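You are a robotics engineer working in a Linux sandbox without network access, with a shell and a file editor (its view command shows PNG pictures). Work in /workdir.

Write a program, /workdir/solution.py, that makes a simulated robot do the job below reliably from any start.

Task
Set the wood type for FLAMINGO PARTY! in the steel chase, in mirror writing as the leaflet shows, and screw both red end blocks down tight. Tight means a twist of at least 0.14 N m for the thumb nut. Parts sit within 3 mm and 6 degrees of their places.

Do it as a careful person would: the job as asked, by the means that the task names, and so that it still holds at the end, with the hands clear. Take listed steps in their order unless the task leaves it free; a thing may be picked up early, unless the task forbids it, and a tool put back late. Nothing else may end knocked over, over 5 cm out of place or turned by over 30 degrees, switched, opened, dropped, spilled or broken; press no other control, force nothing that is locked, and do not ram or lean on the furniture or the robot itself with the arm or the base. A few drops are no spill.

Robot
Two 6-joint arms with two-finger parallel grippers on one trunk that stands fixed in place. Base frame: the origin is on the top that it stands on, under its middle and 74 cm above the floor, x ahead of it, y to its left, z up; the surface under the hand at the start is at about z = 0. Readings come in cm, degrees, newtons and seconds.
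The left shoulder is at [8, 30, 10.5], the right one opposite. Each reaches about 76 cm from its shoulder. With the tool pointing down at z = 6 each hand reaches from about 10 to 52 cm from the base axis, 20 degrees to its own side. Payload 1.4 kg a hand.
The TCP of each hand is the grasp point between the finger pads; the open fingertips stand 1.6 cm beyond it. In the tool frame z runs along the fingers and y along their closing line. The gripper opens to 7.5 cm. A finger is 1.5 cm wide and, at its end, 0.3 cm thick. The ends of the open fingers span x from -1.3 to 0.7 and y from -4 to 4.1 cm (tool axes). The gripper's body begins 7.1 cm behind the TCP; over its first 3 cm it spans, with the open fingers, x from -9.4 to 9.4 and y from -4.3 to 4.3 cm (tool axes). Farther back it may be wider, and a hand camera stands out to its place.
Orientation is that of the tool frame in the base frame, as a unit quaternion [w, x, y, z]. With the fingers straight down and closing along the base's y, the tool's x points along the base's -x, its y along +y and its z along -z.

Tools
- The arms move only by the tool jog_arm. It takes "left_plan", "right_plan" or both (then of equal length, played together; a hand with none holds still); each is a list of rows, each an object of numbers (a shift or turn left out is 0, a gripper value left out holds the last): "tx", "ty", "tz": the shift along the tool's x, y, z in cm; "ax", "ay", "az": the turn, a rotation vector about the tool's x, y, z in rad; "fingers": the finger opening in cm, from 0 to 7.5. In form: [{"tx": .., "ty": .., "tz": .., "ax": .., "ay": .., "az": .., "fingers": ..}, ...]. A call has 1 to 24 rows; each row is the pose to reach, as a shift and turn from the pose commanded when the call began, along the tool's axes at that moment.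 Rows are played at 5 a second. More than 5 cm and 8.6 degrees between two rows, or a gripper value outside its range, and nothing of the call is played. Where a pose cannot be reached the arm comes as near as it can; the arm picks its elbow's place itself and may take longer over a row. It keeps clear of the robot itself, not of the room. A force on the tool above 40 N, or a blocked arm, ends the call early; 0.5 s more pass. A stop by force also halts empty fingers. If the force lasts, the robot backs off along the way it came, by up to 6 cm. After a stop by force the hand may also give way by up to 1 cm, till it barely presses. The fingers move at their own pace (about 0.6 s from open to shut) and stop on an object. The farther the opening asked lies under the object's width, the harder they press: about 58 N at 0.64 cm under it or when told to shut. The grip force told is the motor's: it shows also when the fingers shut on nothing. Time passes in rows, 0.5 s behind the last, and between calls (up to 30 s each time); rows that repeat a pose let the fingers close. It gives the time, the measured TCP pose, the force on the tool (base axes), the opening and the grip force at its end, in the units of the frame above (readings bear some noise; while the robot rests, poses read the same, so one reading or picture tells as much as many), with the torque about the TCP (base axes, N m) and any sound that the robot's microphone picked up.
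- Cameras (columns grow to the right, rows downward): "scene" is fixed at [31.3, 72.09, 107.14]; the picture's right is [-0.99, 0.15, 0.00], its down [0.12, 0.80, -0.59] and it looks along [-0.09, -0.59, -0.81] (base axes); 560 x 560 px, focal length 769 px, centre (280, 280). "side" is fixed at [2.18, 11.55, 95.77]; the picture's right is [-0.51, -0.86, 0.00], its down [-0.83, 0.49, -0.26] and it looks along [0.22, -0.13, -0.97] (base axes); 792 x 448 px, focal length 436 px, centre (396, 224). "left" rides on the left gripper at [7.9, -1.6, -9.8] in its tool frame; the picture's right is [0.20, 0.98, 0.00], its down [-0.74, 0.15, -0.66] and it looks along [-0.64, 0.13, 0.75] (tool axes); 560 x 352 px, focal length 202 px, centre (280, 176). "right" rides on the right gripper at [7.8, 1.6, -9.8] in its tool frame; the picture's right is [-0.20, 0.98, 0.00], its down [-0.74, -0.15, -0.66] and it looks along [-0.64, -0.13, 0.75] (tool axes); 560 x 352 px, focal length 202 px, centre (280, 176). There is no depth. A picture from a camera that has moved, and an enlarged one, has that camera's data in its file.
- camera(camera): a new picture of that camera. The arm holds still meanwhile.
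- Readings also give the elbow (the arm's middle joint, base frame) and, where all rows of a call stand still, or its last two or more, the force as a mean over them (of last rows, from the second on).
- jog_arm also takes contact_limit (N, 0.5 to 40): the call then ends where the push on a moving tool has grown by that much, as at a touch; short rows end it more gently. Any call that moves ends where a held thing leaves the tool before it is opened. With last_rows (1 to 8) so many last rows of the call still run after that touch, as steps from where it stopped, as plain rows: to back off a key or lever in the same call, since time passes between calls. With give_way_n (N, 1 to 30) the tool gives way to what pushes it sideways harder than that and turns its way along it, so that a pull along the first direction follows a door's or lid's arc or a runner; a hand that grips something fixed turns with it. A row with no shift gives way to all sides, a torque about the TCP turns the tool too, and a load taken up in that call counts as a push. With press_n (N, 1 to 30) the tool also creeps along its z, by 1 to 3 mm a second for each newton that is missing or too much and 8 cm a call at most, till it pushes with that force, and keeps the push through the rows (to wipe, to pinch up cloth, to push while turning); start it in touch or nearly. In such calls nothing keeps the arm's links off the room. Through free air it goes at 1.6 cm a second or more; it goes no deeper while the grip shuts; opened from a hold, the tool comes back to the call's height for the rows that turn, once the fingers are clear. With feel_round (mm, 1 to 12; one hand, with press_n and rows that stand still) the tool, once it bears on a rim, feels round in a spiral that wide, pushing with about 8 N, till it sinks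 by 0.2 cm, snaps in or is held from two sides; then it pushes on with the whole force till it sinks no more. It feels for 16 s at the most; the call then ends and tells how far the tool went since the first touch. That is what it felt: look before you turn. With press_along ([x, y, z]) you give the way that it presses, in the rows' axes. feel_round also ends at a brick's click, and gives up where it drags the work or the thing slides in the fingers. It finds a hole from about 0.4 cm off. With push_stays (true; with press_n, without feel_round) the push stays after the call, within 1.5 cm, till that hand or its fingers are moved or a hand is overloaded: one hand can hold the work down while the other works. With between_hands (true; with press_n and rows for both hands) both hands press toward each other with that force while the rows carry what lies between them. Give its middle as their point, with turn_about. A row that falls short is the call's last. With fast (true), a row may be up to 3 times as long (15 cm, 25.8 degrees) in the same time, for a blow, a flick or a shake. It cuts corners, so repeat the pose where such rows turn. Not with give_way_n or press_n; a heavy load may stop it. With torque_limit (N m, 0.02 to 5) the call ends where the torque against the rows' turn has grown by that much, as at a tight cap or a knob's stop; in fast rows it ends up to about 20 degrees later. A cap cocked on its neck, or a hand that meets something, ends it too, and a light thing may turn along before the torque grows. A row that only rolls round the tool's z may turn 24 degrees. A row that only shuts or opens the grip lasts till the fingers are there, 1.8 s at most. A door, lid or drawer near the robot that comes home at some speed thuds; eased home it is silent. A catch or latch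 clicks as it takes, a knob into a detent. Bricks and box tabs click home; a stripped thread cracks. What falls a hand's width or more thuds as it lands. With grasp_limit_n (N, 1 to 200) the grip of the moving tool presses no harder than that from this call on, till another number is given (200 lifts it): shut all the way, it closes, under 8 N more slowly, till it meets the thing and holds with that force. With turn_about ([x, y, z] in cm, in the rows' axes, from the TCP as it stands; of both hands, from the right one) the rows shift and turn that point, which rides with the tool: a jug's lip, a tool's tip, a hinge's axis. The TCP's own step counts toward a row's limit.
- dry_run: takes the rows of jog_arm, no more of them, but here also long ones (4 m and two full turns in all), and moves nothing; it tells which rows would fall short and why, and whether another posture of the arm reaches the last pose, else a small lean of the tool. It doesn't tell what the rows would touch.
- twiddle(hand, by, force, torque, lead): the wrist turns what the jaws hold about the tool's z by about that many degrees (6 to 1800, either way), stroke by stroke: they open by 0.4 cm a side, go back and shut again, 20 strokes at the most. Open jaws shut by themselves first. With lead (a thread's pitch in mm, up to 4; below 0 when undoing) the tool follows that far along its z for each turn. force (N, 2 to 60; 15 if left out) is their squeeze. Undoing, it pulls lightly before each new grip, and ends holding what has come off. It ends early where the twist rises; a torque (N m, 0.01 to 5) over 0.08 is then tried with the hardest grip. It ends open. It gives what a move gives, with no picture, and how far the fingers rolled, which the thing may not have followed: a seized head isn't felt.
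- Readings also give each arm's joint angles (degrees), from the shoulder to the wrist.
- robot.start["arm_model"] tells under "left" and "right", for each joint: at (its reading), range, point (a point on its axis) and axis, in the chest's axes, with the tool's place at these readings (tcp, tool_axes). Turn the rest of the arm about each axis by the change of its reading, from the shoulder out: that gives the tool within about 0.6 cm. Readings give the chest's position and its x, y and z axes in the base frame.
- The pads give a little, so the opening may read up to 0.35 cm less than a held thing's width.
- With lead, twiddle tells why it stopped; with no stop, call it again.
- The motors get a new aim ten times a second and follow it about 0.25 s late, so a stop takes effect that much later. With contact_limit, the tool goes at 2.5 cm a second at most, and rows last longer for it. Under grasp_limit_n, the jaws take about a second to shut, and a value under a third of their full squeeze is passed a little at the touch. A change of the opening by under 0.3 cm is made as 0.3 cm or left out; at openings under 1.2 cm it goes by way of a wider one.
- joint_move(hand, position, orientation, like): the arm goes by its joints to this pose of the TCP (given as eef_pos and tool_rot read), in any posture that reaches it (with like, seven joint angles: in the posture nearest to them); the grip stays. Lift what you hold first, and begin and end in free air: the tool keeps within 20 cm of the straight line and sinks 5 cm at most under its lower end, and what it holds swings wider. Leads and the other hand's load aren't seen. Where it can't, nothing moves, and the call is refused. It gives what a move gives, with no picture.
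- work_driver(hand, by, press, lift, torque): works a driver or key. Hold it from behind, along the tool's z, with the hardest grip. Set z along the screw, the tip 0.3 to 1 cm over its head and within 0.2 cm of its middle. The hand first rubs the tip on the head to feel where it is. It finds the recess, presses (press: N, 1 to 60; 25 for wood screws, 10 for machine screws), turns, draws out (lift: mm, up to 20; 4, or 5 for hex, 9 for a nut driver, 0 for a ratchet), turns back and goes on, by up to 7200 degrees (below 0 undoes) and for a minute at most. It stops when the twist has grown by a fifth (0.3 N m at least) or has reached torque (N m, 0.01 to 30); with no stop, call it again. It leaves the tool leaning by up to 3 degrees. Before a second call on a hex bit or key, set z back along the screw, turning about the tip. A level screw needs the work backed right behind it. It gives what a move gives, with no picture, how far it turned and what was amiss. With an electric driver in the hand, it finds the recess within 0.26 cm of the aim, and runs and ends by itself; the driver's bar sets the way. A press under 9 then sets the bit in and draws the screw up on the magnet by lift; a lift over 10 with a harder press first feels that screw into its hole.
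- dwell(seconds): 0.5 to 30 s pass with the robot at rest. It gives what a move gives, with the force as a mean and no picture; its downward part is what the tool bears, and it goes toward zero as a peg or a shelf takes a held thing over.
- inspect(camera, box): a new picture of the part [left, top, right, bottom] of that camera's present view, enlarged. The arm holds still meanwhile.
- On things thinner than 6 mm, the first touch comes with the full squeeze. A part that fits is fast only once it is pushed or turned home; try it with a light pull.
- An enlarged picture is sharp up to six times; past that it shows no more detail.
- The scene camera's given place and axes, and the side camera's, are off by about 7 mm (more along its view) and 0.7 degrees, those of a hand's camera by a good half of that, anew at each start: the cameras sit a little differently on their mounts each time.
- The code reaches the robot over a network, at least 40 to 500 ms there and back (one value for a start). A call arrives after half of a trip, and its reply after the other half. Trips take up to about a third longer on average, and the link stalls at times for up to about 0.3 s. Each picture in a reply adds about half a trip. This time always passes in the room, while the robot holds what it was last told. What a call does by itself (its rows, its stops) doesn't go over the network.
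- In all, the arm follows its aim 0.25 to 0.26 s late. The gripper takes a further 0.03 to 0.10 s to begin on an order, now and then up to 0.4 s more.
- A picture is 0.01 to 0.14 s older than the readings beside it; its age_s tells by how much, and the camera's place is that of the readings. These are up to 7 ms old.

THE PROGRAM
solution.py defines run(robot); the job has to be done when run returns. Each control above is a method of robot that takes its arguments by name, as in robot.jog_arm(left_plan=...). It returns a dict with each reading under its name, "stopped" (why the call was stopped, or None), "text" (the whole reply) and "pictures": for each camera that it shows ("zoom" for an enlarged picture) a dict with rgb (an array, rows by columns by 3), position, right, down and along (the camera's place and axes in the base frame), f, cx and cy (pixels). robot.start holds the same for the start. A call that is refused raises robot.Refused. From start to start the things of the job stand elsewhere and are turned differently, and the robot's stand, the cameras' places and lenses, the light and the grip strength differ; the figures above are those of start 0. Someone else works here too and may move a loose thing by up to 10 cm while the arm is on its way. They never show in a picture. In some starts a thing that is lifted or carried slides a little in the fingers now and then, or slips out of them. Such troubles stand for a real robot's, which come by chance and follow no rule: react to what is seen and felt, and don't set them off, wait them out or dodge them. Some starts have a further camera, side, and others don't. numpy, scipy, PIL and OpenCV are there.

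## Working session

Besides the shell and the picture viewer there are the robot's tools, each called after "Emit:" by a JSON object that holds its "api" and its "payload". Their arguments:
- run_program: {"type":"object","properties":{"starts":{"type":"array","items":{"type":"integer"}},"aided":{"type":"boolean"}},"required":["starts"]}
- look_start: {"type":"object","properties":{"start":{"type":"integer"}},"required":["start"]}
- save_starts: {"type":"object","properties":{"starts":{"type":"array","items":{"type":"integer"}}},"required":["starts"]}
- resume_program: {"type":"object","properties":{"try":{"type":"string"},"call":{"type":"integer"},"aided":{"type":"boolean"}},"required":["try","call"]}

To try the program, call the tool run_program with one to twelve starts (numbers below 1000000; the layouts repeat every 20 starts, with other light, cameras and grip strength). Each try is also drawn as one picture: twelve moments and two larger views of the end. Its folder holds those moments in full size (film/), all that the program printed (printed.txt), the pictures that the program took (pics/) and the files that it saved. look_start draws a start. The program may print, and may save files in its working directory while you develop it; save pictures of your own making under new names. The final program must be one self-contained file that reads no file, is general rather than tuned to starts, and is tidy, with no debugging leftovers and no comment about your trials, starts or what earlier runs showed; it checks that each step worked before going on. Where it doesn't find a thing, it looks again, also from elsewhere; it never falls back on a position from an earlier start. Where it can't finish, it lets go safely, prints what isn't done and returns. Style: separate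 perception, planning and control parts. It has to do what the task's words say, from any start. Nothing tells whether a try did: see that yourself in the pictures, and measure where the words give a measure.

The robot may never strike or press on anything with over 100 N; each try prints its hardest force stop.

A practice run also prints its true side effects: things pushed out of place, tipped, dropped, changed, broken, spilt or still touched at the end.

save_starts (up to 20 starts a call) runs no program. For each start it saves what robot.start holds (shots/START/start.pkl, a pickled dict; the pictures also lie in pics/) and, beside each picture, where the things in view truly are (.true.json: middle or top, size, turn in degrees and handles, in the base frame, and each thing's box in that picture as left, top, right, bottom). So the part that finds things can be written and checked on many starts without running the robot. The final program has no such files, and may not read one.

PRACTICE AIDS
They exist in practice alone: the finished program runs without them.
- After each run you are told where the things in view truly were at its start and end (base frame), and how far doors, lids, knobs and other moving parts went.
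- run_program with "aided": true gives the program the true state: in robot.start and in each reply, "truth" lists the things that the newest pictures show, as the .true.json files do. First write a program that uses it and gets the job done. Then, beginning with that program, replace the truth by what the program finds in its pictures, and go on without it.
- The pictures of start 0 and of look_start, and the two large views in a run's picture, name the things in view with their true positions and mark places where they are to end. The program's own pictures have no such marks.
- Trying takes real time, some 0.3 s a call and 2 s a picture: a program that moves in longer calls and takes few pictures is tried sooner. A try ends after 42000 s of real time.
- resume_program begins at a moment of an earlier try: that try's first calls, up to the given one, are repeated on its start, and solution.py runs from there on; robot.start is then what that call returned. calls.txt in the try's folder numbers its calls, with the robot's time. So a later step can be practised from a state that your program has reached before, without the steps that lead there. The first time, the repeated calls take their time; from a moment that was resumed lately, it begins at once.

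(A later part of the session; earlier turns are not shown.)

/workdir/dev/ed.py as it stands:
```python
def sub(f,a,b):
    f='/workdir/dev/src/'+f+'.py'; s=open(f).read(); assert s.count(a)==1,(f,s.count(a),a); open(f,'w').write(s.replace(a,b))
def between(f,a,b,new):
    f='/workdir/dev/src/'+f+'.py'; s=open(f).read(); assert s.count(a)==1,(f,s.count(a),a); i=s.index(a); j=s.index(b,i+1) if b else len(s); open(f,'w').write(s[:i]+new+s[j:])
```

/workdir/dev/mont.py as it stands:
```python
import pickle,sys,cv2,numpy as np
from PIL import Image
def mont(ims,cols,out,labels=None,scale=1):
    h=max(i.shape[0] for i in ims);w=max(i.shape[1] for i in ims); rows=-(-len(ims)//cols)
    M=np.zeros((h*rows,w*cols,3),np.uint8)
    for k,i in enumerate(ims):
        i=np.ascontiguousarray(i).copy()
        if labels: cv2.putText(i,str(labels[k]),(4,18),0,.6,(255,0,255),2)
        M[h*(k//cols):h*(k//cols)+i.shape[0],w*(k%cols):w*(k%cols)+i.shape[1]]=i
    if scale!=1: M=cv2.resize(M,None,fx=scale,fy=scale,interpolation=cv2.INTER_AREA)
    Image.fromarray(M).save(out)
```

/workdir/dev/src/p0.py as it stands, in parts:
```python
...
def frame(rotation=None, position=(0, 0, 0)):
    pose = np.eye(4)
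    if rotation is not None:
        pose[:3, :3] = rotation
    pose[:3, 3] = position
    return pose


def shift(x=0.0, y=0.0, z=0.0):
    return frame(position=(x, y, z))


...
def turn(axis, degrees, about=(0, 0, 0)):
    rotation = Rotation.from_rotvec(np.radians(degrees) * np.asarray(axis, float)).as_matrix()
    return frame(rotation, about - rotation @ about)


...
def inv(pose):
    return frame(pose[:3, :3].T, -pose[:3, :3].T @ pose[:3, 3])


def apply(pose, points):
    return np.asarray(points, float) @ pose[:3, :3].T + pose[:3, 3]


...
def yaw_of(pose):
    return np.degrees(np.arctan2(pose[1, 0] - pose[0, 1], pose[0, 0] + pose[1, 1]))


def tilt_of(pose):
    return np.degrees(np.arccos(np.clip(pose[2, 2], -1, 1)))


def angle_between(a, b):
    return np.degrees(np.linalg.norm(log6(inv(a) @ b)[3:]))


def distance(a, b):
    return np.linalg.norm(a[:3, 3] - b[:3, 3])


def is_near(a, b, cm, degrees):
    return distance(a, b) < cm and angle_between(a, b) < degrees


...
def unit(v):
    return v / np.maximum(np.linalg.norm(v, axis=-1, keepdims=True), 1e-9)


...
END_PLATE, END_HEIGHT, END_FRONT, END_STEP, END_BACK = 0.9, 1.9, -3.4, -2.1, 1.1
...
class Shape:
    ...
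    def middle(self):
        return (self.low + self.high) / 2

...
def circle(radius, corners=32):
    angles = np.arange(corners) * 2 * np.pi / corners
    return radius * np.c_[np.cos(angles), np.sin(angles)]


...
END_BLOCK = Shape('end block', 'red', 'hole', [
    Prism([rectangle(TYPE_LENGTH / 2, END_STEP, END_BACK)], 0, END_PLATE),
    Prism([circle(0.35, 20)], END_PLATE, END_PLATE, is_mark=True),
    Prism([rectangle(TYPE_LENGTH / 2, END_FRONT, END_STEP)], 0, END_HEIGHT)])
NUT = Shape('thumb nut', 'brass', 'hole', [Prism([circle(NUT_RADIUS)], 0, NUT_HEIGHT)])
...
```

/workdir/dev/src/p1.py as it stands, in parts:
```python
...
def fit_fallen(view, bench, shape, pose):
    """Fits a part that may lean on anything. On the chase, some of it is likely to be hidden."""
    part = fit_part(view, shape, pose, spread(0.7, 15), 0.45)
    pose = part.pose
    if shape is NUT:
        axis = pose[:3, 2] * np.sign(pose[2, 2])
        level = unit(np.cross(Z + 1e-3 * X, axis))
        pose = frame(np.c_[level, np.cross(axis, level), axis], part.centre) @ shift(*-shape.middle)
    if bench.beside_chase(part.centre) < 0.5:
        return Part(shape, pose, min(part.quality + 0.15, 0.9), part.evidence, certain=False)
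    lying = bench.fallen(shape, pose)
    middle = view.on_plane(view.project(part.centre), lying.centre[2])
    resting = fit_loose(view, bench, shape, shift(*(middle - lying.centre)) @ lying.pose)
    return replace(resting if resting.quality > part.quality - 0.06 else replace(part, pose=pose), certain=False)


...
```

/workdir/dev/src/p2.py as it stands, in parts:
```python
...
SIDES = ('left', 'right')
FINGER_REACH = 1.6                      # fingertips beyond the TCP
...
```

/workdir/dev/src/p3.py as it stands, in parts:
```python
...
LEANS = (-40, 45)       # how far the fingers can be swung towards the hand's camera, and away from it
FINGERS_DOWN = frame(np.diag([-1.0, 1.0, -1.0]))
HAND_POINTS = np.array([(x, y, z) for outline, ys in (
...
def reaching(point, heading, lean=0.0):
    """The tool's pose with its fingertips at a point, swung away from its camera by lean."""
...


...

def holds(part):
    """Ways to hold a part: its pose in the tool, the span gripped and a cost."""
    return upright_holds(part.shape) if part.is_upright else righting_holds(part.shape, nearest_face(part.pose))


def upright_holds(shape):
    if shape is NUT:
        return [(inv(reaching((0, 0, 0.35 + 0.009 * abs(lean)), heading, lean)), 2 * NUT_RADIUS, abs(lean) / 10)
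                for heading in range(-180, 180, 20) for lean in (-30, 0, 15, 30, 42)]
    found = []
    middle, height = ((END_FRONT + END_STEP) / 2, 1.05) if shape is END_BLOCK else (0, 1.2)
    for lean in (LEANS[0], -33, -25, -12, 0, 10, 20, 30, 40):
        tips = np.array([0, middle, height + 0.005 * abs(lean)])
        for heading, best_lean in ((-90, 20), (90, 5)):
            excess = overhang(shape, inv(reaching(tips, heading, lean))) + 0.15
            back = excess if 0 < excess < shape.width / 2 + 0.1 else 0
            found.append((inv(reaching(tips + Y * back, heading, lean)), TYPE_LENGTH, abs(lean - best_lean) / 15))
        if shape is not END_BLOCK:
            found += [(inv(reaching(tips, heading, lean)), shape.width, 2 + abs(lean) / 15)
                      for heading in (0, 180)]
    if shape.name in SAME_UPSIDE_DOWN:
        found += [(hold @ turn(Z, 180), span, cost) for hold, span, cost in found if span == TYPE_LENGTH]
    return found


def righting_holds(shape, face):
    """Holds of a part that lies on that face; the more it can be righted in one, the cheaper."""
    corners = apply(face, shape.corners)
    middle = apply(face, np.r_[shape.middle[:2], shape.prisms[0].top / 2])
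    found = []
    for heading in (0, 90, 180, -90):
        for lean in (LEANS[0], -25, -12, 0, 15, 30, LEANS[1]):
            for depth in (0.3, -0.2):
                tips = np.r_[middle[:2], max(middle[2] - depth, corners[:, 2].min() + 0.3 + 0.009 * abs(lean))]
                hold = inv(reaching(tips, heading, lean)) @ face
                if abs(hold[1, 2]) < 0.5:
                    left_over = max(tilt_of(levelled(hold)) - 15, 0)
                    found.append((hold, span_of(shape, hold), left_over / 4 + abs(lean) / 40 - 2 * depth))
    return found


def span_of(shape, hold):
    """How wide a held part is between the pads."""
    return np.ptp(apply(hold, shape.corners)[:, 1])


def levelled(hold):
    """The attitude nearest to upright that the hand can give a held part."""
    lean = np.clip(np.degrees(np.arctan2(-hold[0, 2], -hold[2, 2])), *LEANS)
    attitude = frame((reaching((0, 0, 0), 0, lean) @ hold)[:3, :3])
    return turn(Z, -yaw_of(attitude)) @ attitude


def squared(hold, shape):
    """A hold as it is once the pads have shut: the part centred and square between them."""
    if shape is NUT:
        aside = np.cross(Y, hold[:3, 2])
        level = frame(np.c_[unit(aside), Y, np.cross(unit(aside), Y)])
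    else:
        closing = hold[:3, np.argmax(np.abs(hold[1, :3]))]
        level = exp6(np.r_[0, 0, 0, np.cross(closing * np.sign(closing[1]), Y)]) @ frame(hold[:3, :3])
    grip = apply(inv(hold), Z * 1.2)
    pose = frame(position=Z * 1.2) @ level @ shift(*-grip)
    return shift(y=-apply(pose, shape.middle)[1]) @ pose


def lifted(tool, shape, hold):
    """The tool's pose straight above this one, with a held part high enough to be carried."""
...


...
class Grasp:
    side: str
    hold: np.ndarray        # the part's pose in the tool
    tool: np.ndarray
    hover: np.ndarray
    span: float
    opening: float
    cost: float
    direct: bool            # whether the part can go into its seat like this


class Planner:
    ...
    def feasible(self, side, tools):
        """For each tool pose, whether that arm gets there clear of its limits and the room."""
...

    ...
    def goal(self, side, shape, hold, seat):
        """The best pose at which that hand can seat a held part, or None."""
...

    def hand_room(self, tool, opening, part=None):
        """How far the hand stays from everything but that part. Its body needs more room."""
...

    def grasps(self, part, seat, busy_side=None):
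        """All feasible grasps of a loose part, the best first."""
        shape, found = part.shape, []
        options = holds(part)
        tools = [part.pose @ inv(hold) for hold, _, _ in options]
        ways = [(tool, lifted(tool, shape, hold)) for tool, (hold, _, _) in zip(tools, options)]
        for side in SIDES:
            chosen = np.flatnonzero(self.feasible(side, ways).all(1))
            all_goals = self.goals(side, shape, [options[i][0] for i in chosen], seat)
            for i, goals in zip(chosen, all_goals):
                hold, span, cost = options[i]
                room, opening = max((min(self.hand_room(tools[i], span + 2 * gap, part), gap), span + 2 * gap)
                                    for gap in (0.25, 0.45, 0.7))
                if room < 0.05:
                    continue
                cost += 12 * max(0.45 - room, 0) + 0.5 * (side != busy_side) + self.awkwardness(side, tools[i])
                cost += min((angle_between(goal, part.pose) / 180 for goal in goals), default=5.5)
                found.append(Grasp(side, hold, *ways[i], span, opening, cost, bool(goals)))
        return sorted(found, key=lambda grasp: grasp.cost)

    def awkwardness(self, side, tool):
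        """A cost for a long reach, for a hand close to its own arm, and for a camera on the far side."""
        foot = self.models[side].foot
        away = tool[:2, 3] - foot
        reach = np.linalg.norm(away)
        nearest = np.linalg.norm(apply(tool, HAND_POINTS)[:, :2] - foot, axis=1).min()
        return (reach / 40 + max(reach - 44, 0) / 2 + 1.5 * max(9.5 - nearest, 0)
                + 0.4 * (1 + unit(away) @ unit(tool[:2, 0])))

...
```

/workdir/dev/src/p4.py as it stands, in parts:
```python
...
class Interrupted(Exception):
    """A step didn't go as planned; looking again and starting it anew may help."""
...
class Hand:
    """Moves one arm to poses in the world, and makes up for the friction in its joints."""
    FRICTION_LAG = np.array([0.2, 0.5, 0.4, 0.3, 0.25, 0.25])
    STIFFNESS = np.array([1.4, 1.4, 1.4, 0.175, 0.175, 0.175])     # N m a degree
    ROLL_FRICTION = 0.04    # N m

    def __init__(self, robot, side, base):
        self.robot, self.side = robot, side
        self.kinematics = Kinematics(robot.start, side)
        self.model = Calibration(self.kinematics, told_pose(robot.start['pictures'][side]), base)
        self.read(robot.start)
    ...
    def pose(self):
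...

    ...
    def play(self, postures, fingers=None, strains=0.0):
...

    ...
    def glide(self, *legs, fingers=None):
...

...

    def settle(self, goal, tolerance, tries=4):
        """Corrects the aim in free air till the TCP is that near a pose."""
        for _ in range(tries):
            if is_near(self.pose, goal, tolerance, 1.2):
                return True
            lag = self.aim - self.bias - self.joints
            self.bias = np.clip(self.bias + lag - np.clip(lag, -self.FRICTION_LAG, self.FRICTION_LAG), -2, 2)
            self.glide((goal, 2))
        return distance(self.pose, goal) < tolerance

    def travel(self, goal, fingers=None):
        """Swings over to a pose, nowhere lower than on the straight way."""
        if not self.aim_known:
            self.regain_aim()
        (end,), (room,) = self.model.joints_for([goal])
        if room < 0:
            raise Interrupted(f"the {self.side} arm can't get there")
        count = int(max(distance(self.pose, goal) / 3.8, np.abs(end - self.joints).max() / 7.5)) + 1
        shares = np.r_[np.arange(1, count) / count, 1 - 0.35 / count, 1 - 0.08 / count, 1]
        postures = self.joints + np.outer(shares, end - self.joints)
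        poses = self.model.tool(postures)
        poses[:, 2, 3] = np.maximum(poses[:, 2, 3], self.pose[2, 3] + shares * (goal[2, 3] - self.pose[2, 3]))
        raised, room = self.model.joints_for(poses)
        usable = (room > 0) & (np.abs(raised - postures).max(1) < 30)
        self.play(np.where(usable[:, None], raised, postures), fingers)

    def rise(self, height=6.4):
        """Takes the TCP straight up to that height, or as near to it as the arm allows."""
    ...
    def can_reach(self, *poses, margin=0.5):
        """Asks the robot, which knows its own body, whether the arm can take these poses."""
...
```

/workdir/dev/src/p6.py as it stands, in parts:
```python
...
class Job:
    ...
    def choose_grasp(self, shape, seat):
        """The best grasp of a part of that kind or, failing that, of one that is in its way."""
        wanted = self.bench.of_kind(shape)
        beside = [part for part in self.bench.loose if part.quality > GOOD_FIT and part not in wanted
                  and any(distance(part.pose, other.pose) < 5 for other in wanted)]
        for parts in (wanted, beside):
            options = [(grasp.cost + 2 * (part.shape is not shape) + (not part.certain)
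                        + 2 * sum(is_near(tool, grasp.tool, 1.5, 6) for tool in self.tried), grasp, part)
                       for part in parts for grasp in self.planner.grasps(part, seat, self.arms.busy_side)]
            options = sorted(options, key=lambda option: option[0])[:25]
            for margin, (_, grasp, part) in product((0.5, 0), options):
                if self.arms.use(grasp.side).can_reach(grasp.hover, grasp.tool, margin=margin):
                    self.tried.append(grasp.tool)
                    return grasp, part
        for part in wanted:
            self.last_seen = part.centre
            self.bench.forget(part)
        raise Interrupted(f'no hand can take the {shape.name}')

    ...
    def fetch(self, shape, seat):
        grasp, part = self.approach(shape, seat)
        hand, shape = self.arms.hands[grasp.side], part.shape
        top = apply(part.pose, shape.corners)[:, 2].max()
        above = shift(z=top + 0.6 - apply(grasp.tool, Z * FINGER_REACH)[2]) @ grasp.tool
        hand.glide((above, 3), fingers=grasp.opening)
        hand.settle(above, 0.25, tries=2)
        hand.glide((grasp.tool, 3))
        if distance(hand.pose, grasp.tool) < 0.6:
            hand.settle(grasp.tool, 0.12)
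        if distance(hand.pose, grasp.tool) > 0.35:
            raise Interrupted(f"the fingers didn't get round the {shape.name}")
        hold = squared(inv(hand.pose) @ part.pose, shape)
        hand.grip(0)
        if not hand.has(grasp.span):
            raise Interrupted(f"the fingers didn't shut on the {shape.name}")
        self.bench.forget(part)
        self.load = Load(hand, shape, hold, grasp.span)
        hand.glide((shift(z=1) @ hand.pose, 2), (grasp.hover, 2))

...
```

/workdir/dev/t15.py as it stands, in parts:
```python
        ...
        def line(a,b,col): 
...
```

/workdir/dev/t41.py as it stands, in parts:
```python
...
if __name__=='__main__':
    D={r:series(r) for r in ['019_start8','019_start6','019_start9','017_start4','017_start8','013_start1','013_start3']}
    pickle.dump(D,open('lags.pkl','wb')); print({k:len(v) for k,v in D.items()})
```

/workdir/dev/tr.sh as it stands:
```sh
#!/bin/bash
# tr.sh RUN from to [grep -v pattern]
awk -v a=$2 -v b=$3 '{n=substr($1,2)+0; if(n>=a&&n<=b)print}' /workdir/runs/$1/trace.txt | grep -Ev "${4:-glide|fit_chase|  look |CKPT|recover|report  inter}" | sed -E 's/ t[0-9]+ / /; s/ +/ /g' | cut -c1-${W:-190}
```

```bash
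cd /workdir/dev; cat > t42.py <<'E'
from lib import *
D=pickle.load(open('lags.pkl','rb'))
runs=['019_start8','019_start9','013_start1']
W,H=260,170
im=np.full((H*6,W*6,3),255,np.uint8)
for i,(run,s) in enumerate(product(runs,SIDES)):
    L=[d for d in D[run] if d['s']==s and d['z']>5.3]
    for j in range(6):
        o=np.array([j*W+W//2,i*H+H//2])
        for y in (-1,-.5,0,.5,1): cv2.line(im,(j*W+5,int(o[1]-y*60)),(j*W+W-5,int(o[1]-y*60)),(200,200,200) if y else (0,0,0),1)
        cv2.line(im,(int(o[0]),i*H+5),(int(o[0]),i*H+H-5),(0,0,0),1)
        cv2.putText(im,f'{run[4:]} {s} j{j}',(j*W+5,i*H+12),0,.4,(0,0,0))
        for d in L:
            dq=d['q1'][j]-d['q0'][j]; A=d['A']
            cv2.circle(im,(int(o[0]+38*np.sign(dq)*np.log10(1+abs(dq)/0.05)),int(o[1]-60*np.clip(A[-1][j]-d['q1'][j],-1.35,1.35))),2,(0,0,255) if d['rows']==2 else (255,0,0),-1)
cv2.imwrite('/tmp/lags.png',im)
E
python t42.py
```

```text
(no output)
```

View /tmp/lags.png

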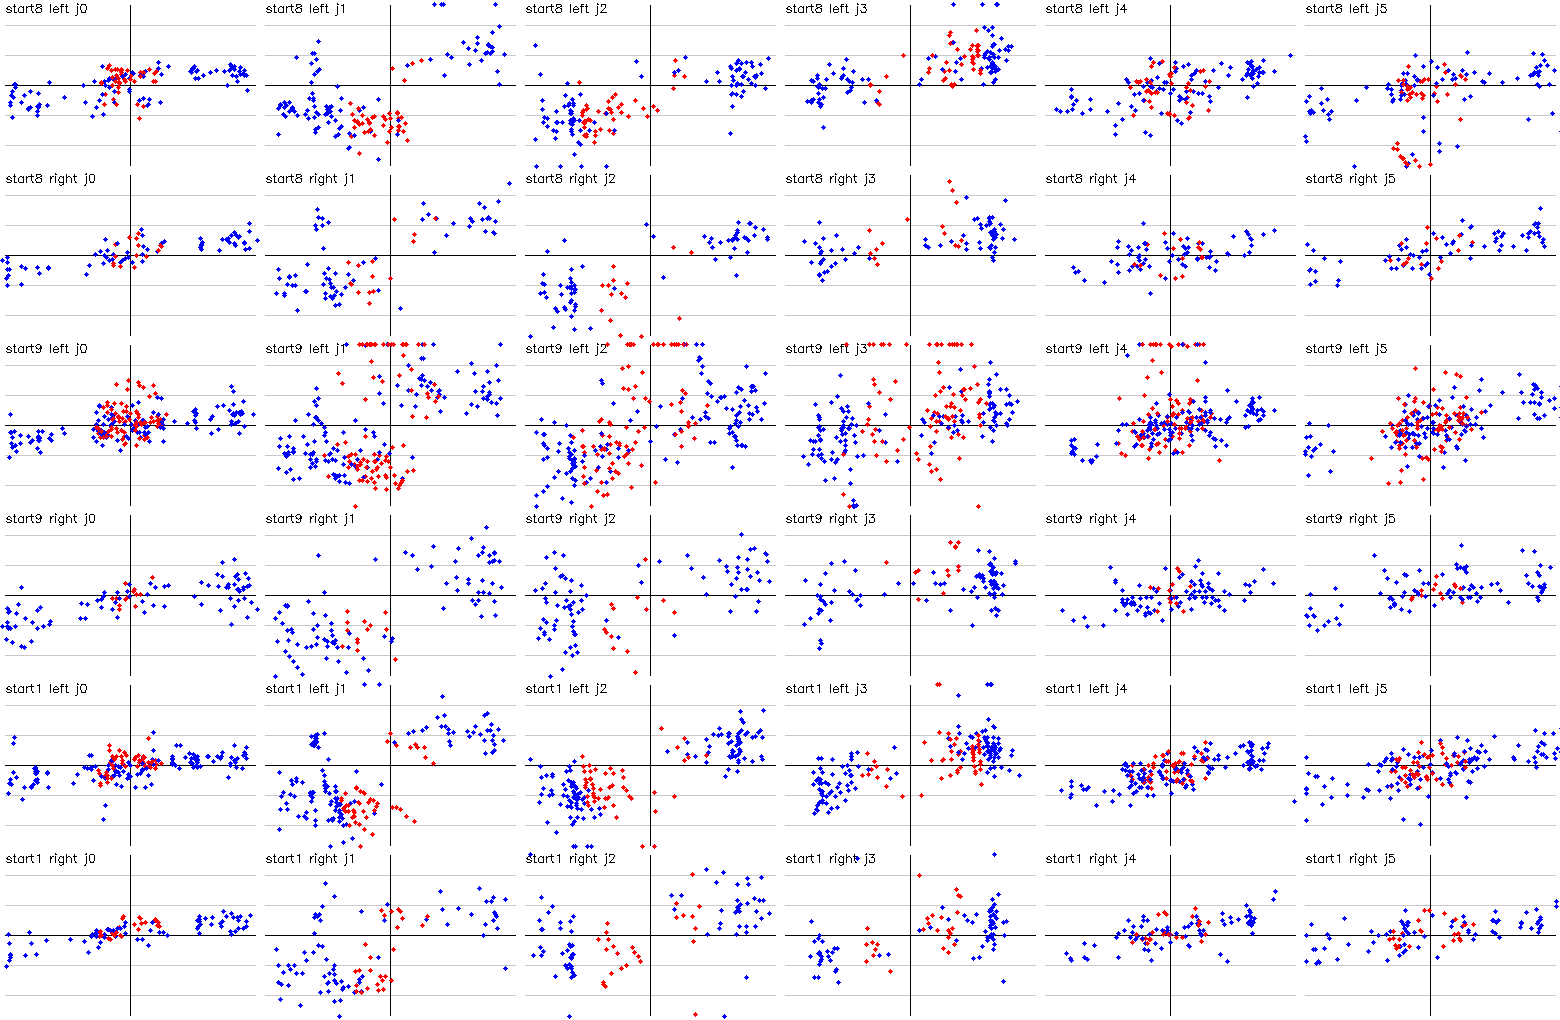

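```bash
cd /workdir/dev; cat > t43.py <<'E'
from lib import *
D=pickle.load(open('lags.pkl','rb'))
W,H=260,260
im=np.full((H*2,W*6,3),255,np.uint8)
# small free-air corrections: lag that the new aim would have without motion vs. the motion
for j in range(6):
    for i,runs in enumerate((['019_start8','017_start8'],['013_start1','013_start3'])):
        o=np.array([j*W+W//2,i*H+H//2])
        for y in (-1,-.5,0,.5,1):
            cv2.line(im,(j*W+5,int(o[1]-y*90)),(j*W+W-5,int(o[1]-y*90)),(200,200,200) if y else (0,0,0),1)
            cv2.line(im,(int(o[0]+y*90),i*H+5),(int(o[0]+y*90),i*H+H-5),(200,200,200) if y else (0,0,0),1)
        for run in runs:
            for d in D[run]:
                if d['rows']==2 and d['fingers'] is None and np.abs(d['A'][-1]-d['q0']).max()<2 and np.abs(d['A'][-1]-d['a0']).max()>0.02:
                    x=d['A'][-1][j]-d['q0'][j]; y=d['q1'][j]-d['q0'][j]
                    cv2.circle(im,(int(o[0]+90*np.clip(x,-1.4,1.4)),int(o[1]-90*np.clip(y,-1.4,1.4))),2,(0,0,255) if abs(d['A'][-1][j]-d['a0'][j])>.05 else (255,0,0),-1)
cv2.imwrite('/tmp/lags.png',im)
k=0
for d in D['019_start8']:
    if d['rows']==2 and d['fingers'] is None and np.abs(d['A'][-1]-d['q0']).max()<2 and k<28:
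        k+=1; print(d['n'],'lag0',d['a0']-d['q0'],'da',d['A'][-1]-d['a0'],'dq',d['q1']-d['q0'])
E
python t43.py
```

```text
51 lag0 [ 0.04  0.01  0.55 -0.23 -0.09  0.22] da [-0.4  -1.    0.15  0.6  -0.01 -0.03] dq [-0.2  -0.55  0.44  0.37 -0.02  0.04]
52 lag0 [-0.16 -0.43  0.27  0.   -0.08  0.16] da [ 0.04  1.   -0.8  -0.6   0.01 -0.48] dq [-0.07  0.32 -0.13 -0.54 -0.03 -0.14]
53 lag0 [-0.05  0.25 -0.4  -0.06 -0.04 -0.17] da [ 0.36 -1.   -0.15  0.6   0.04  0.5 ] dq [ 0.48 -0.05 -0.24  0.39  0.06  0.48]
54 lag0 [-0.17 -0.7  -0.32  0.16 -0.05 -0.15] da [-0.4  -0.2   0.8  -0.6  -0.02 -0.5 ] dq [-0.37 -0.69  0.28 -0.61  0.05 -0.28]
103 lag0 [ 0.21  0.35 -0.11  0.11  0.31 -0.08] da [ 0.01 -1.   -0.8   0.6   0.06  0.5 ] dq [-0.01  0.04 -0.5   0.7  -0.03  0.07]
104 lag0 [ 0.24 -0.69 -0.41  0.01  0.4   0.35] da [ 0.02 -0.19 -0.01 -0.6   0.09  0.1 ] dq [ 0.06 -0.12 -0.03 -0.31  0.26  0.28]
141 lag0 [ 0.12  0.53  0.39 -0.21 -0.04  0.33] da [-0.4   0.22 -0.01  0.6   0.5  -0.02] dq [-0.18  0.16  0.2   0.04  0.55  0.38]
142 lag0 [-0.1   0.59  0.17  0.35 -0.09 -0.06] da [ 0.4   0.06 -0.79  0.05 -0.5  -0.48] dq [ 0.16  0.09 -0.15  0.22 -0.45 -0.24]
143 lag0 [ 0.13  0.56 -0.47  0.19 -0.14 -0.31] da [-0.4  -0.03 -0.07 -0.6  -0.04 -0.16] dq [-0.31  0.05 -0.11 -0.31 -0.1  -0.41]
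144 lag0 [ 0.04  0.47 -0.43 -0.11 -0.09 -0.06] da [ 0.4  -0.97  0.05  0.6   0.06  0.5 ] dq [ 0.3  -0.01 -0.08  0.24  0.11  0.11]
152 lag0 [ 0.23  0.53 -0.19  0.17  0.26  0.1 ] da [-0.01 -1.   -0.8   0.6  -0.5  -0.5 ] dq [ 0.16 -0.   -0.41  0.4  -0.11 -0.15]
153 lag0 [ 0.06 -0.47 -0.58  0.37 -0.13 -0.25] da [-0.39 -0.06 -0.11  0.02  0.02  0.06] dq [-0.18  0.03 -0.23  0.11  0.09 -0.02]
161 lag0 [ 0.14 -0.42 -1.16  0.9   0.04  0.07] da [-0.   -0.12 -0.5   0.54 -0.   -0.  ] dq [-0.03 -0.02 -0.93  0.84  0.   -0.02]
197 lag0 [ 0.3   0.09 -0.29  0.37  0.28  0.53] da [ 0.1  -1.   -0.8   0.67  0.03  0.28] dq [ 0.03 -0.29 -0.58  0.89  0.04  0.6 ]
198 lag0 [ 0.36 -0.62 -0.5   0.14  0.26  0.21] da [ 0.06  1.   -0.1  -0.6  -0.01 -0.5 ] dq [ 0.28  0.15 -0.14 -0.3   0.28 -0.16]
206 lag0 [ 0.02 -0.31 -1.25  0.62  0.12  0.3 ] da [-0.   -0.37 -0.45  1.08  0.   -0.  ] dq [ 0.02 -0.57 -0.04  0.49  0.01  0.02]
215 lag0 [-0.12  0.51 -0.11  0.23  0.35  0.01] da [ 0.04 -0.02 -0.8   0.6  -0.01 -0.5 ] dq [ 0.14  0.14 -0.16  0.2   0.19 -0.23]
216 lag0 [-0.21  0.35 -0.75  0.63  0.16 -0.26] da [-0.09 -0.98 -0.18  0.26 -0.49  0.06] dq [-0.19  0.   -0.52  0.43 -0.33 -0.08]
217 lag0 [-0.11 -0.63 -0.41  0.46 -0.01 -0.12] da [ 0.4  -0.16  0.8  -0.6   0.5   0.44] dq [ 0.25 -0.42  0.32 -0.32  0.27  0.22]
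218 lag0 [ 0.04 -0.37  0.07  0.18  0.22  0.1 ] da [-0.4   1.    0.02  0.6  -0.5  -0.5 ] dq [-0.18  0.01  0.02  0.25 -0.04  0.03]
226 lag0 [0.28 0.53 0.28 0.01 0.36 0.24] da [ 0.09  0.16  0.21 -0.02  0.    0.05] dq [ 0.17  0.28  0.36 -0.16  0.38  0.08]
227 lag0 [ 0.2   0.41  0.13  0.15 -0.02  0.21] da [-0.4  -1.   -0.8   0.6  -0.5  -0.03] dq [-0.23 -0.02 -0.28  0.5  -0.49  0.18]
236 lag0 [ 0.14 -0.73 -0.56  0.54 -0.22  0.01] da [-0.    0.12 -1.    1.26 -0.   -0.  ] dq [-0.14 -0.08 -1.12  1.31 -0.13  0.02]
243 lag0 [-0.    0.6   0.01 -0.04 -0.01 -0.19] da [ 0.4   0.07 -0.8  -0.05  0.5   0.5 ] dq [ 0.33  0.36 -0.22  0.02  0.31  0.04]
244 lag0 [ 0.07  0.3  -0.57 -0.12  0.18  0.27] da [-0.4  -1.   -0.06 -0.08 -0.5   0.03] dq [-0.18 -0.2  -0.5  -0.25 -0.07  0.3 ]
245 lag0 [-0.14 -0.49 -0.13  0.05 -0.25 -0.  ] da [-0.02 -0.09  0.8   0.6  -0.11 -0.5 ] dq [-0.   -0.08  0.2   0.27 -0.07 -0.39]
246 lag0 [-0.16 -0.5   0.47  0.39 -0.29 -0.11] da [-0.02 -0.01  0.24 -0.6  -0.04  0.5 ] dq [-0.   -0.21  0.6  -0.53 -0.07  0.27]
254 lag0 [ 0.3   0.04  0.14 -0.03  0.4   0.17] da [ 0.07 -1.   -0.8   0.6   0.18 -0.5 ] dq [ 0.12 -0.01 -0.45  0.56  0.33 -0.12]
```

View /tmp/lags.png

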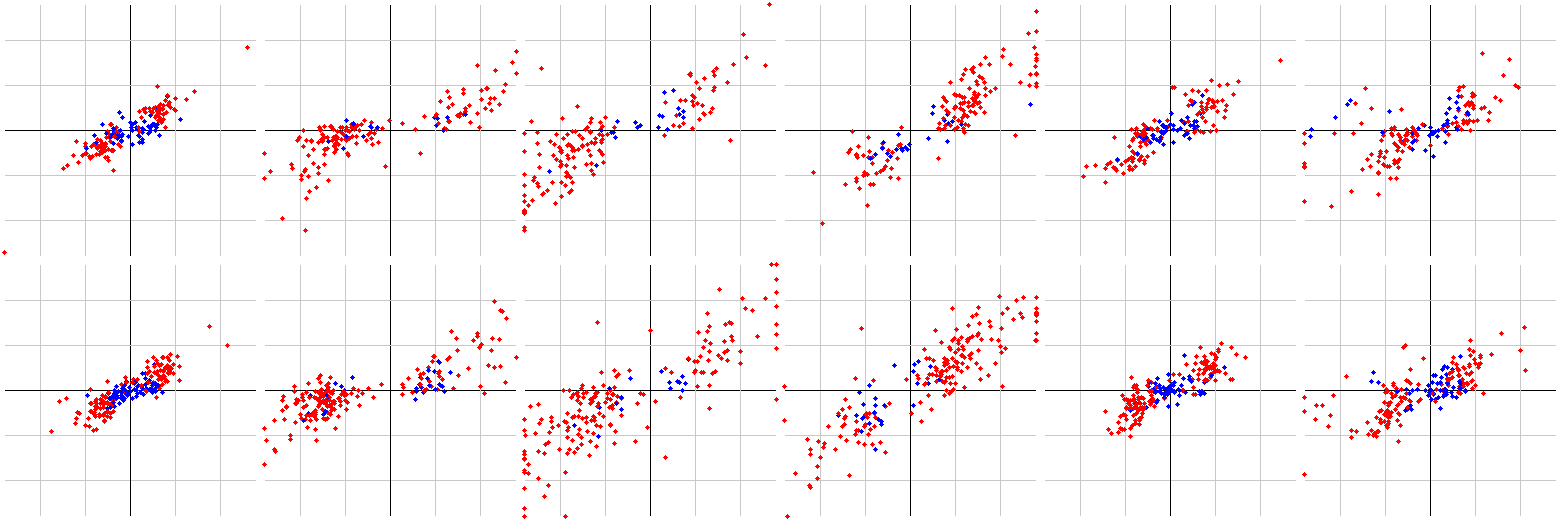

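```bash
cd /workdir/dev; cat > t44.py <<'E'
from lib import *
from scipy.optimize import least_squares
D=pickle.load(open('lags.pkl','rb'))
def soft(x,f,s):
    from scipy.stats import norm
    g=lambda u: u*norm.cdf(u/s)+s*norm.pdf(u/s)
    return g(x-f)-g(-x-f)
for run in D:
  for s in SIDES:
    L=[d for d in D[run] if d['s']==s and d['rows']==2 and d['fingers'] is None and np.abs(d['A'][-1]-d['q0']).max()<1.7 and np.abs(d['A'][-1]-d['a0']).max()>0.02]
    if len(L)<25: continue
    x=np.array([d['A'][-1]-d['q0'] for d in L]); y=np.array([d['q1']-d['q0'] for d in L]); out=[]
    for j in range(6):
        r=least_squares(lambda p: soft(x[:,j]-p[0],p[1],0.15)-y[:,j],[0,.2],loss='soft_l1',f_scale=.15)
        out.append([*r.x,1.48*np.median(np.abs(r.fun))])
    out=np.array(out); print(run,s,len(L),'bias',out[:,0],'fric',out[:,1],'res',out[:,2])
# still calls
L=[d for run in D for d in D[run] if np.abs(d['A'][-1]-d['a0']).max()<0.01 and d['fingers'] not in (None,0) and d['w']>2.7]
y=np.array([d['q1']-d['q0'] for d in L]); print('still',len(L),np.median(np.abs(y),0))
# 3-row glides downwards and travels
for name,sel in (('glide3',lambda d:d['rows']==3 and d['fingers'] not in (None,0)),('travel',lambda d:d['rows']>6 and d['z']>5.3)):
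  for run in D:
    L=[d for d in D[run] if d['s']=='left' and sel(d)]
    lag=np.array([d['A'][-1]-d['q1'] for d in L]); dq=np.array([d['q1']-d['q0'] for d in L]); o=[]
    for j in range(6):
        for m in (dq[:,j]>.4,dq[:,j]<-.4): o.append((np.median(lag[m,j]),1.48*np.median(np.abs(lag[m,j]-np.median(lag[m,j])))) if m.sum()>3 else (np.nan,np.nan))
    o=np.array(o).reshape(6,2,2); print(name,run,len(L),'plus',o[:,0,0],'minus',o[:,1,0],'sd',np.nanmean(o[:,:,1],1))
E
python t44.py 2>&1 | grep -v -i warn
```

```text
  o=np.array(o).reshape(6,2,2); print(name,run,len(L),'plus',o[:,0,0],'minus',o[:,1,0],'sd',np.nanmean(o[:,:,1],1))
019_start8 left 90 bias [-0.02  0.03 -0.27  0.21 -0.   -0.54] fric [0.2  0.66 0.4  0.21 0.18 0.71] res [0.11 0.15 0.17 0.17 0.14 0.18]
019_start8 right 26 bias [ 0.02  0.07 -0.23  0.19 -0.04  0.05] fric [0.2  0.65 0.43 0.17 0.19 0.27] res [0.1  0.15 0.17 0.22 0.08 0.12]
019_start9 left 93 bias [-0.04 -0.1  -0.19 -0.   -0.08 -0.  ] fric [0.14 0.7  0.39 0.26 0.32 0.26] res [0.08 0.14 0.27 0.26 0.13 0.14]
019_start9 right 43 bias [ 0.01 -0.23  0.16  0.05 -0.03  0.01] fric [0.18 0.59 0.62 0.33 0.21 0.24] res [0.09 0.14 0.19 0.19 0.07 0.12]
013_start1 left 56 bias [-0.06 -0.18 -0.12  0.02 -0.07 -0.06] fric [0.13 0.51 0.32 0.15 0.18 0.24] res [0.08 0.11 0.17 0.19 0.06 0.1 ]
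013_start1 right 41 bias [ 0.09 -0.27 -0.02 -0.02  0.07  0.03] fric [0.15 0.68 0.39 0.25 0.21 0.21] res [0.07 0.1  0.3  0.21 0.1  0.15]
013_start3 left 69 bias [ 0.   -0.03 -0.19  0.03 -0.02 -0.39] fric [0.23 0.61 0.48 0.27 0.22 0.68] res [0.11 0.13 0.23 0.24 0.13 0.16]
013_start3 right 35 bias [ 0.05 -0.03 -0.09 -0.04  0.07  0.11] fric [0.16 0.64 0.48 0.28 0.26 0.28] res [0.08 0.17 0.29 0.25 0.09 0.1 ]
still 235 [0.04 0.04 0.08 0.11 0.07 0.08]
glide3 019_start8 13 plus [ nan 0.66 0.1   nan  nan 0.21] minus [ nan  nan  nan 0.01  nan  nan] sd [ nan 0.13 0.1  0.24  nan 0.17]
glide3 019_start6 25 plus [ nan  nan 0.03 0.01  nan  nan] minus [  nan   nan -0.18  0.02   nan   nan] sd [ nan  nan 0.27 0.16  nan  nan]
glide3 019_start9 18 plus [ nan 0.57 0.43  nan  nan 0.47] minus [  nan   nan  0.53 -0.5    nan   nan] sd [ nan 0.24 0.3  0.34  nan 0.11]
glide3 017_start4 5 plus [ nan 0.49 0.11  nan  nan  nan] minus [ nan  nan  nan 0.01  nan  nan] sd [ nan 0.08 0.11 0.06  nan  nan]
glide3 017_start8 5 plus [ nan 0.65 0.34  nan  nan  nan] minus [  nan   nan   nan -0.27   nan   nan] sd [ nan 0.15 0.01 0.42  nan  nan]
glide3 013_start1 15 plus [ nan 0.49 0.19  nan  nan  nan] minus [-0.19   nan   nan -0.11 -0.32 -0.33] sd [0.1  0.13 0.24 0.19 0.2  0.16]
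glide3 013_start3 14 plus [0.23 0.43 0.45  nan  nan 0.09] minus [  nan   nan   nan -0.47   nan   nan] sd [0.31 0.26 0.24 0.28  nan 0.37]
travel 019_start8 45 plus [0.21 0.59 0.08 0.5  0.19 0.17] minus [-0.32 -0.38 -0.62  0.06 -0.32 -0.44] sd [0.12 0.13 0.22 0.2  0.14 0.22]
travel 019_start6 12 plus [0.24 0.64 0.39 0.08 0.29 0.25] minus [-0.2  -0.66 -0.43 -0.15 -0.47 -0.38] sd [0.04 0.13 0.12 0.09 0.22 0.21]
travel 019_start9 51 plus [0.18 0.51 0.16 0.27 0.16 0.44] minus [-0.22 -0.48 -0.42 -0.06 -0.36 -0.38] sd [0.15 0.2  0.37 0.29 0.14 0.23]
travel 017_start4 17 plus [0.1  0.58 0.09 0.44 0.11 0.31] minus [-0.27 -0.35 -0.63 -0.04 -0.58 -0.57] sd [0.13 0.15 0.18 0.16 0.08 0.25]
travel 017_start8 15 plus [0.3  0.6  0.25 0.24 0.25 0.27] minus [-0.15 -0.37 -0.37 -0.19 -0.2  -0.35] sd [0.2  0.21 0.22 0.16 0.1  0.22]
travel 013_start1 47 plus [0.12 0.48 0.36 0.24 0.09 0.21] minus [-0.15 -0.52 -0.42 -0.27 -0.31 -0.39] sd [0.11 0.21 0.26 0.22 0.2  0.24]
travel 013_start3 40 plus [0.28 0.52 0.33 0.31 0.19 0.26] minus [-0.26 -0.59 -0.49 -0.25 -0.16 -0.32] sd [0.22 0.21 0.3  0.28 0.12 0.33]
```

```bash
cd /workdir/dev; cat t36.py; python t36.py 2>&1 | cut -c1-160 | head -50; W=170 ./tr.sh 019_start6 262 300
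```

```text
from lib import *
j,seat=offline('019_start6',290); P=j.planner
R=Run('019_start6'); p=[r for name,n,v,A,r in R.get('recognise') if n==284][0]
print(p.pose, j.bench.chase[:3,3],apply(p.pose,p.shape.corners[:8]))
for hold,span,c in holds(p):
    T=p.pose@inv(hold); F=apply(T,finger_points(span+0.5))
    print(pf(T),'%.2f'%span,[P.feasible(s,[T,lifted(T,p.shape,hold)]).all() for s in SIDES],'room %.2f'%P.hand_room(T,span+0.5,p),'floor %.2f'%(F[:,2]-j.bench.floor(F)).min(),'c%.1f'%c)
[[ 0.87  0.45 -0.23 -7.43]
 [ 0.2   0.1   0.97  3.97]
 [ 0.46 -0.89 -0.    1.79]
 [ 0.    0.    0.    1.  ]] [-5.04  0.15 -0.  ] [[-8.94  3.62  1.96]
 [-6.69  4.14  3.15]
 [-5.92  4.32  1.61]
 [-8.17  3.79  0.42]
 [-9.4   5.56  1.96]
 [-7.14  6.09  3.15]
 [-6.37  6.27  1.61]
 [-8.62  5.74  0.42]]
[-8.35 5.84 2.69 y93.0 t47.1] 2.60 [np.False_, np.False_] room -1.00 floor -0.90 c0.4
[-8.53 5.80 3.05 y93.0 t47.1] 2.60 [np.False_, np.False_] room -0.63 floor -0.53 c1.4
[-8.32 5.48 2.81 y97.0 t36.4] 2.60 [np.False_, np.True_] room -0.87 floor -0.77 c1.3
[-8.55 5.43 3.25 y97.0 t36.4] 2.60 [np.False_, np.True_] room -0.48 floor -0.38 c2.3
[-8.30 5.14 2.91 y100.2 t29.6] 2.60 [np.False_, np.True_] room -0.81 floor -0.71 c4.2
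[-8.52 5.09 3.35 y100.2 t29.6] 2.60 [np.False_, np.True_] room -0.36 floor -0.26 c5.2
[-8.24 4.81 2.94 y103.1 t27.2] 2.60 [np.False_, np.True_] room -0.70 floor -0.60 c6.9
[-8.46 4.76 3.39 y103.1 t27.2] 2.60 [np.False_, np.True_] room -0.25 floor -0.15 c7.9
[-8.12 4.41 2.89 y106.8 t30.8] 2.60 [np.False_, np.True_] room -0.56 floor -0.46 c11.0
[-8.34 4.36 3.34 y106.8 t30.8] 2.60 [np.False_, np.True_] room -0.26 floor -0.16 c12.0
[-7.96 4.05 2.76 y110.5 t39.6] 2.60 [np.False_, np.True_] room -0.53 floor -0.43 c15.2
[-8.18 4.00 3.20 y110.5 t39.6] 2.60 [np.False_, np.True_] room -0.29 floor -0.19 c16.1
[-7.84 3.74 2.65 y114.6 t51.0] 2.60 [np.False_, np.True_] room -0.73 floor -0.49 c19.3
[-8.00 3.70 2.97 y114.6 t51.0] 2.60 [np.False_, np.True_] room -0.69 floor -0.36 c20.3
[-7.88 3.84 2.69 y-66.8 t47.0] 2.60 [np.False_, np.False_] room -1.88 floor -0.53 c19.2
[-8.06 3.79 3.05 y-66.8 t47.0] 2.60 [np.False_, np.False_] room -1.52 floor -0.26 c20.2
[-8.02 4.17 2.81 y-70.7 t36.2] 2.60 [np.False_, np.False_] room -0.59 floor -0.49 c15.0
[-8.24 4.11 3.25 y-70.7 t36.2] 2.60 [np.False_, np.False_] room -0.30 floor -0.20 c16.0
[-8.15 4.49 2.91 y-74.0 t29.5] 2.60 [np.True_, np.False_] room -0.58 floor -0.48 c11.5
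[-8.37 4.44 3.36 y-74.0 t29.5] 2.60 [np.True_, np.False_] room -0.25 floor -0.15 c12.5
[-8.24 4.81 2.94 y-76.9 t27.2] 2.60 [np.True_, np.False_] room -0.70 floor -0.60 c8.2
[-8.46 4.76 3.39 y-76.9 t27.2] 2.60 [np.True_, np.False_] room -0.25 floor -0.15 c9.2
[-8.31 5.22 2.89 y-80.5 t30.8] 2.60 [np.True_, np.False_] room -0.85 floor -0.75 c4.8
[-8.53 5.17 3.34 y-80.5 t30.8] 2.60 [np.True_, np.False_] room -0.40 floor -0.30 c5.8
[-8.33 5.61 2.75 y-84.3 t39.7] 2.60 [np.True_, np.False_] room -0.86 floor -0.76 c1.4
[-8.55 5.56 3.19 y-84.3 t39.7] 2.60 [np.True_, np.False_] room -0.54 floor -0.44 c2.4
[-8.35 5.94 2.65 y-88.4 t51.1] 2.60 [np.True_, np.False_] room -0.88 floor -0.78 c0.5
[-8.51 5.91 2.97 y-88.4 t51.1] 2.60 [np.True_, np.False_] room -0.66 floor -0.56 c1.5
#262 grip left 3.50 w 3.50 [-7.77 -7.54 3.50 y-90.1 t20.8]
#263 bring_to_seat [-2.70 -8.38 0.42 y0.0 t0.0] -> None
#265 fit_seated -> <flamingo q0.94 [-7.73 -8.20 0.40 y0.6 t0.7]>
#265 check_seat flamingo -> <flamingo q0.94 [-7.73 -8.20 0.40 y0.6 t0.7]>
#265 install flamingo [-2.70 -8.38 0.42 y0.0 t0.0] -> None
#265 find P None -> None
#266 choose_grasp P [-2.70 -6.50 0.42 y0.0 t0.0] -> (G(left c0.8 d1 o4.0 [-9.48 17.09 2.80 y-89.9 t19.9]) <P q0.94 [-9.48 16.46 -0.00 y0.1 t0.1]>)
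#269 identify -> <P q0.95 [-9.49 16.45 0.01 y0.3 t0.1]>
#275 grip left 0 w 2.48 [-9.48 17.10 2.90 y-90.1 t19.8]
#276 fetch P [-2.70 -6.50 0.42 y0.0 t0.0] -> None
#278 ! jog_arm stopped in row 7 (left hand): the held thing left the tool; the commanded pose is now the measured one {}
#278 travel RAISED Interrupted('the left arm was stopped: stopped in row 7 (left hand): the held thing left the tool; the commanded pose is now the measured one')
#279 grip left 0 w 0.00 [-7.38 -3.14 6.92 y-90.5 t20.0]
#280 grip left 0.90 w 0.99 [-7.36 -3.13 6.92 y-90.4 t20.1]
#284 recognise_fallen -> <P? q0.90 [-7.43 3.97 1.79 y-139.7 t89.9]>
#284 recognise -> <P? q0.90 [-7.43 3.97 1.79 y-139.7 t89.9]>
#284 look_at [-7.37 -3.82 4.1 ] -> True
#284 find P [-7.37 -3.82 4.1 ] -> None
#284 choose_grasp RAISED Interrupted('no hand can take the P')
#288 recognise_fallen -> <P? q0.90 [-7.40 3.94 1.70 y-11.9 t89.3]>
#288 recognise -> <P? q0.90 [-7.40 3.94 1.70 y-11.9 t89.3]>
#288 look_at [-7.69 5.08 1.79] -> True
#288 find P [-7.69 5.08 1.79] -> None
#288 choose_grasp RAISED Interrupted('no hand can take the P')
#292 recognise_fallen -> <P? q0.90 [-7.39 3.93 1.68 y-11.7 t89.3]>
#292 recognise -> <P? q0.90 [-7.39 3.93 1.68 y-11.7 t89.3]>
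#292 look_at [-7.66 5.06 1.72] -> True
#292 find P [-7.66 5.06 1.72] -> None
#292 choose_grasp RAISED Interrupted('no hand can take the P')
#296 recognise_fallen -> <P? q0.90 [-7.40 3.93 1.66 y-11.6 t88.9]>
#296 recognise -> <P? q0.90 [-7.40 3.93 1.66 y-11.6 t88.9]>
#296 look_at [-7.65 5.05 1.7 ] -> True
#296 find P [-7.65 5.05 1.7 ] -> None
#296 choose_grasp RAISED Interrupted('no hand can take the P')
#300 recognise_fallen -> <P? q0.90 [-7.40 3.93 1.69 y-11.8 t89.7]>
#300 recognise -> <P? q0.90 [-7.40 3.93 1.69 y-11.8 t89.7]>
#300 look_at [-7.66 5.05 1.68] -> True
#300 find P [-7.66 5.05 1.68] -> None
#300 choose_grasp RAISED Interrupted('no hand can take the P')
```

```bash
cd /workdir/dev; rm -rf src_bak4; cp -r src src_bak4; cat > /tmp/ed1.py <<'E'
import sys; sys.path.insert(0,'/workdir/dev')
from ed import *
# ---- planning
between('p3','def holds(part):','def upright_holds','''def holds(part):
    """Ways to hold a part: its pose in the tool, the span gripped and a cost."""
    return ((upright_holds(part.shape) if part.is_upright else [])
            + (fallen_holds(part) if tilt_of(part.pose) > 10 else []))


''')
between('p3','def righting_holds','def span_of','''def fallen_holds(part):
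    """Holds across each axis that lies about level; the more one can right the part, the cheaper."""
    shape, found = part.shape, []
    core = np.array([0, GRIP_Y.get(shape, 0), min(shape.prisms[0].top / 2 + 0.1, shape.middle[2])])
    for axis, sign in product(np.eye(3), (1, -1)):
        closing = sign * part.pose[:3, :3] @ axis
        if abs(closing[2]) > 0.6:
            continue
        down = way_down(closing)
        grip = frame(np.c_[np.cross(closing, down), closing, down],
                     apply(part.pose, np.where(axis, shape.middle, core)))
        for lean, depth in product((LEANS[0], -25, -12, 0, 15, 30, LEANS[1]), (0.3, 0.05, -0.2, -0.5)):
            hold = inv(grip @ shift(z=depth) @ turn(Y, -lean) @ shift(z=-FINGER_REACH)) @ part.pose
            left_over = max(tilt_of(levelled(hold)) - 15, 0)
            found.append((hold, span_of(shape, hold), 2 + left_over / 4 + abs(lean) / 40 - 3 * depth))
    return found


def way_down(closing):
    """The steepest way for fingers that close along this line to come down around a part."""
    return unit(closing * closing[2] - Z)


''')
sub('p3',"middle, height = ((END_FRONT + END_STEP) / 2, 1.05) if shape is END_BLOCK else (0, 1.2)\n","height = 1.05 if shape is END_BLOCK else 1.2\n")
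sub('p3',"tips = np.array([0, middle, height","tips = np.array([0, GRIP_Y.get(shape, 0), height")
sub('p3',"FINGERS_DOWN = ","GRIP_Y = {END_BLOCK: (END_FRONT + END_STEP) / 2}    # other parts are taken by their middle\nFINGERS_DOWN = ")
between('p3','def levelled','def squared','''def levelled(hold):
    """The attitude in which to set a held part down: upright if the hand can lean far enough."""
    options = []
    for up in (*hold[:3, :3].T, *-hold[:3, :3].T):
        if abs(up[1]) < 0.7:
            wanted = np.degrees(np.arctan2(-up[0], -up[2]))
            lean = np.clip(wanted, *LEANS)
            options.append((abs(wanted - lean) - 22 * up @ hold[:3, 2], lean))
    attitude = frame((reaching((0, 0, 0), 0, min(options)[1]) @ hold)[:3, :3])
    return turn(Z, -yaw_of(attitude)) @ attitude


''')
sub('p3',"""    if shape is NUT:
        aside =""","""    if shape is NUT and abs(hold[1, 2]) < 0.7:
        aside =""")
sub('p3',"y + 55]","y + 57.5]")
sub('p3',"""    tool: np.ndarray
    hover: np.ndarray
""","""    hover: np.ndarray       # the tool's poses: at carrying height,
    above: np.ndarray       # with the fingertips just over the part,
    tool: np.ndarray        # and around it
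""")
between('p3','    def grasps(self','    def awkwardness','''    def way_in(self, side, part, hold):
        """The tool's three poses on the way to a grasp. Near its own foot, an arm comes in aslant."""
        tool = part.pose @ inv(hold)
        down = way_down(tool[:3, 1])
        depth = apply(tool, Z * FINGER_REACH) @ down - (apply(part.pose, part.shape.corners) @ down).min()
        above = shift(*-down * (depth + 0.6)) @ tool
        away = tool[:2, 3] - self.models[side].foot
        outwards = shift(*unit(away) * np.clip(15 - np.linalg.norm(away), 0, 3))
        hover = outwards @ lifted(above, part.shape, hold)
        hover[2, 3] = max(hover[2, 3], above[2, 3] + 1)
        return hover, above, tool

    def grasps(self, part, seat, busy_side=None):
        """All feasible grasps of a loose part, the best first."""
        shape, found = part.shape, []
        options = holds(part)
        for side in SIDES:
            ways = [self.way_in(side, part, hold) for hold, _, _ in options]
            chosen = np.flatnonzero(self.feasible(side, [way[::2] for way in ways]).all(1))
            all_goals = self.goals(side, shape, [options[i][0] for i in chosen], seat)
            for i, goals in zip(chosen, all_goals):
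                (hold, span, cost), tool = options[i], ways[i][-1]
                room, opening = max((min(self.hand_room(tool, span + 2 * gap, part), gap), span + 2 * gap)
                                    for gap in (0.25, 0.45, 0.7))
                if room < 0.05:
                    continue
                cost += 12 * max(0.45 - room, 0) + 0.5 * (side != busy_side) + self.awkwardness(side, tool)
                cost += min((angle_between(goal, part.pose) / 180 for goal in goals), default=5.5)
                found.append(Grasp(side, hold, *ways[i], span, opening, cost, bool(goals)))
        return sorted(found, key=lambda grasp: grasp.cost)

''')
# ---- control
sub('p4',"FRICTION_LAG = np.array([0.2, 0.5, 0.4, 0.3, 0.25, 0.25])","FRICTION_LAG = np.array([0.18, 0.56, 0.38, 0.24, 0.22, 0.25])  # degrees")
between('p4','    def settle','    def travel','''    def learn_bias(self):
        """In free air: what the joints trail by beyond their friction will be made up for."""
        lag = self.aim - self.bias - self.joints
        excess = lag - np.clip(lag, -self.FRICTION_LAG, self.FRICTION_LAG)
        self.bias = np.clip(self.bias + 0.5 * excess, -0.8, 0.8)

    def settle(self, goal, tolerance, tries=3):
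        """Corrects the aim in free air till the TCP is that near a pose."""
        for _ in range(tries):
            if not is_near(self.pose, goal, tolerance, 1.2):
                self.learn_bias()
                self.glide((goal, 2))

    def descend(self, above, goal, fingers):
        """Brings the open fingers down around something. False if they land on top of it."""
        self.glide((above, 3), fingers=fingers)
        self.settle(above, 0.2)
        self.glide((goal, 3))
        if apply(inv(goal), self.pose[:3, 3]) @ goal[2, :3] > 0.55:
            return False
        self.settle(goal, 0.16)
        return distance(self.pose, goal) < 0.5

''')
sub('p4',"""        self.play(np.where(usable[:, None], raised, postures), fingers)
""","""        self.play(np.where(usable[:, None], raised, postures), fingers)
        self.learn_bias()
""")
sub('p4',"if apply(inv(goal), self.pose[:3, 3]) @ goal[2, :3] > 0.55:","if self.pose[2, 3] > goal[2, 3] + 0.55:")
# ---- job
sub('p6',"can_reach(grasp.hover, grasp.tool, margin=margin)","can_reach(grasp.hover, grasp.above, grasp.tool, margin=margin)")
between('p6',"        top = apply(part.pose, shape.corners)","        hold = squared",'''        if not hand.descend(grasp.above, grasp.tool, grasp.opening):
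            raise Interrupted(f"the fingers didn't get round the {shape.name}")
''')
sub('p6',"hand.glide((shift(z=1) @ hand.pose, 2), (grasp.hover, 2))","hand.glide((grasp.above, 3), (grasp.hover, 2))")
E
python /tmp/ed1.py; grep -n "nearest_face" src/*.py
```

```text
src/p0.py:106:def nearest_face(pose):
src/p0.py:393:        face = nearest_face(pose)
```

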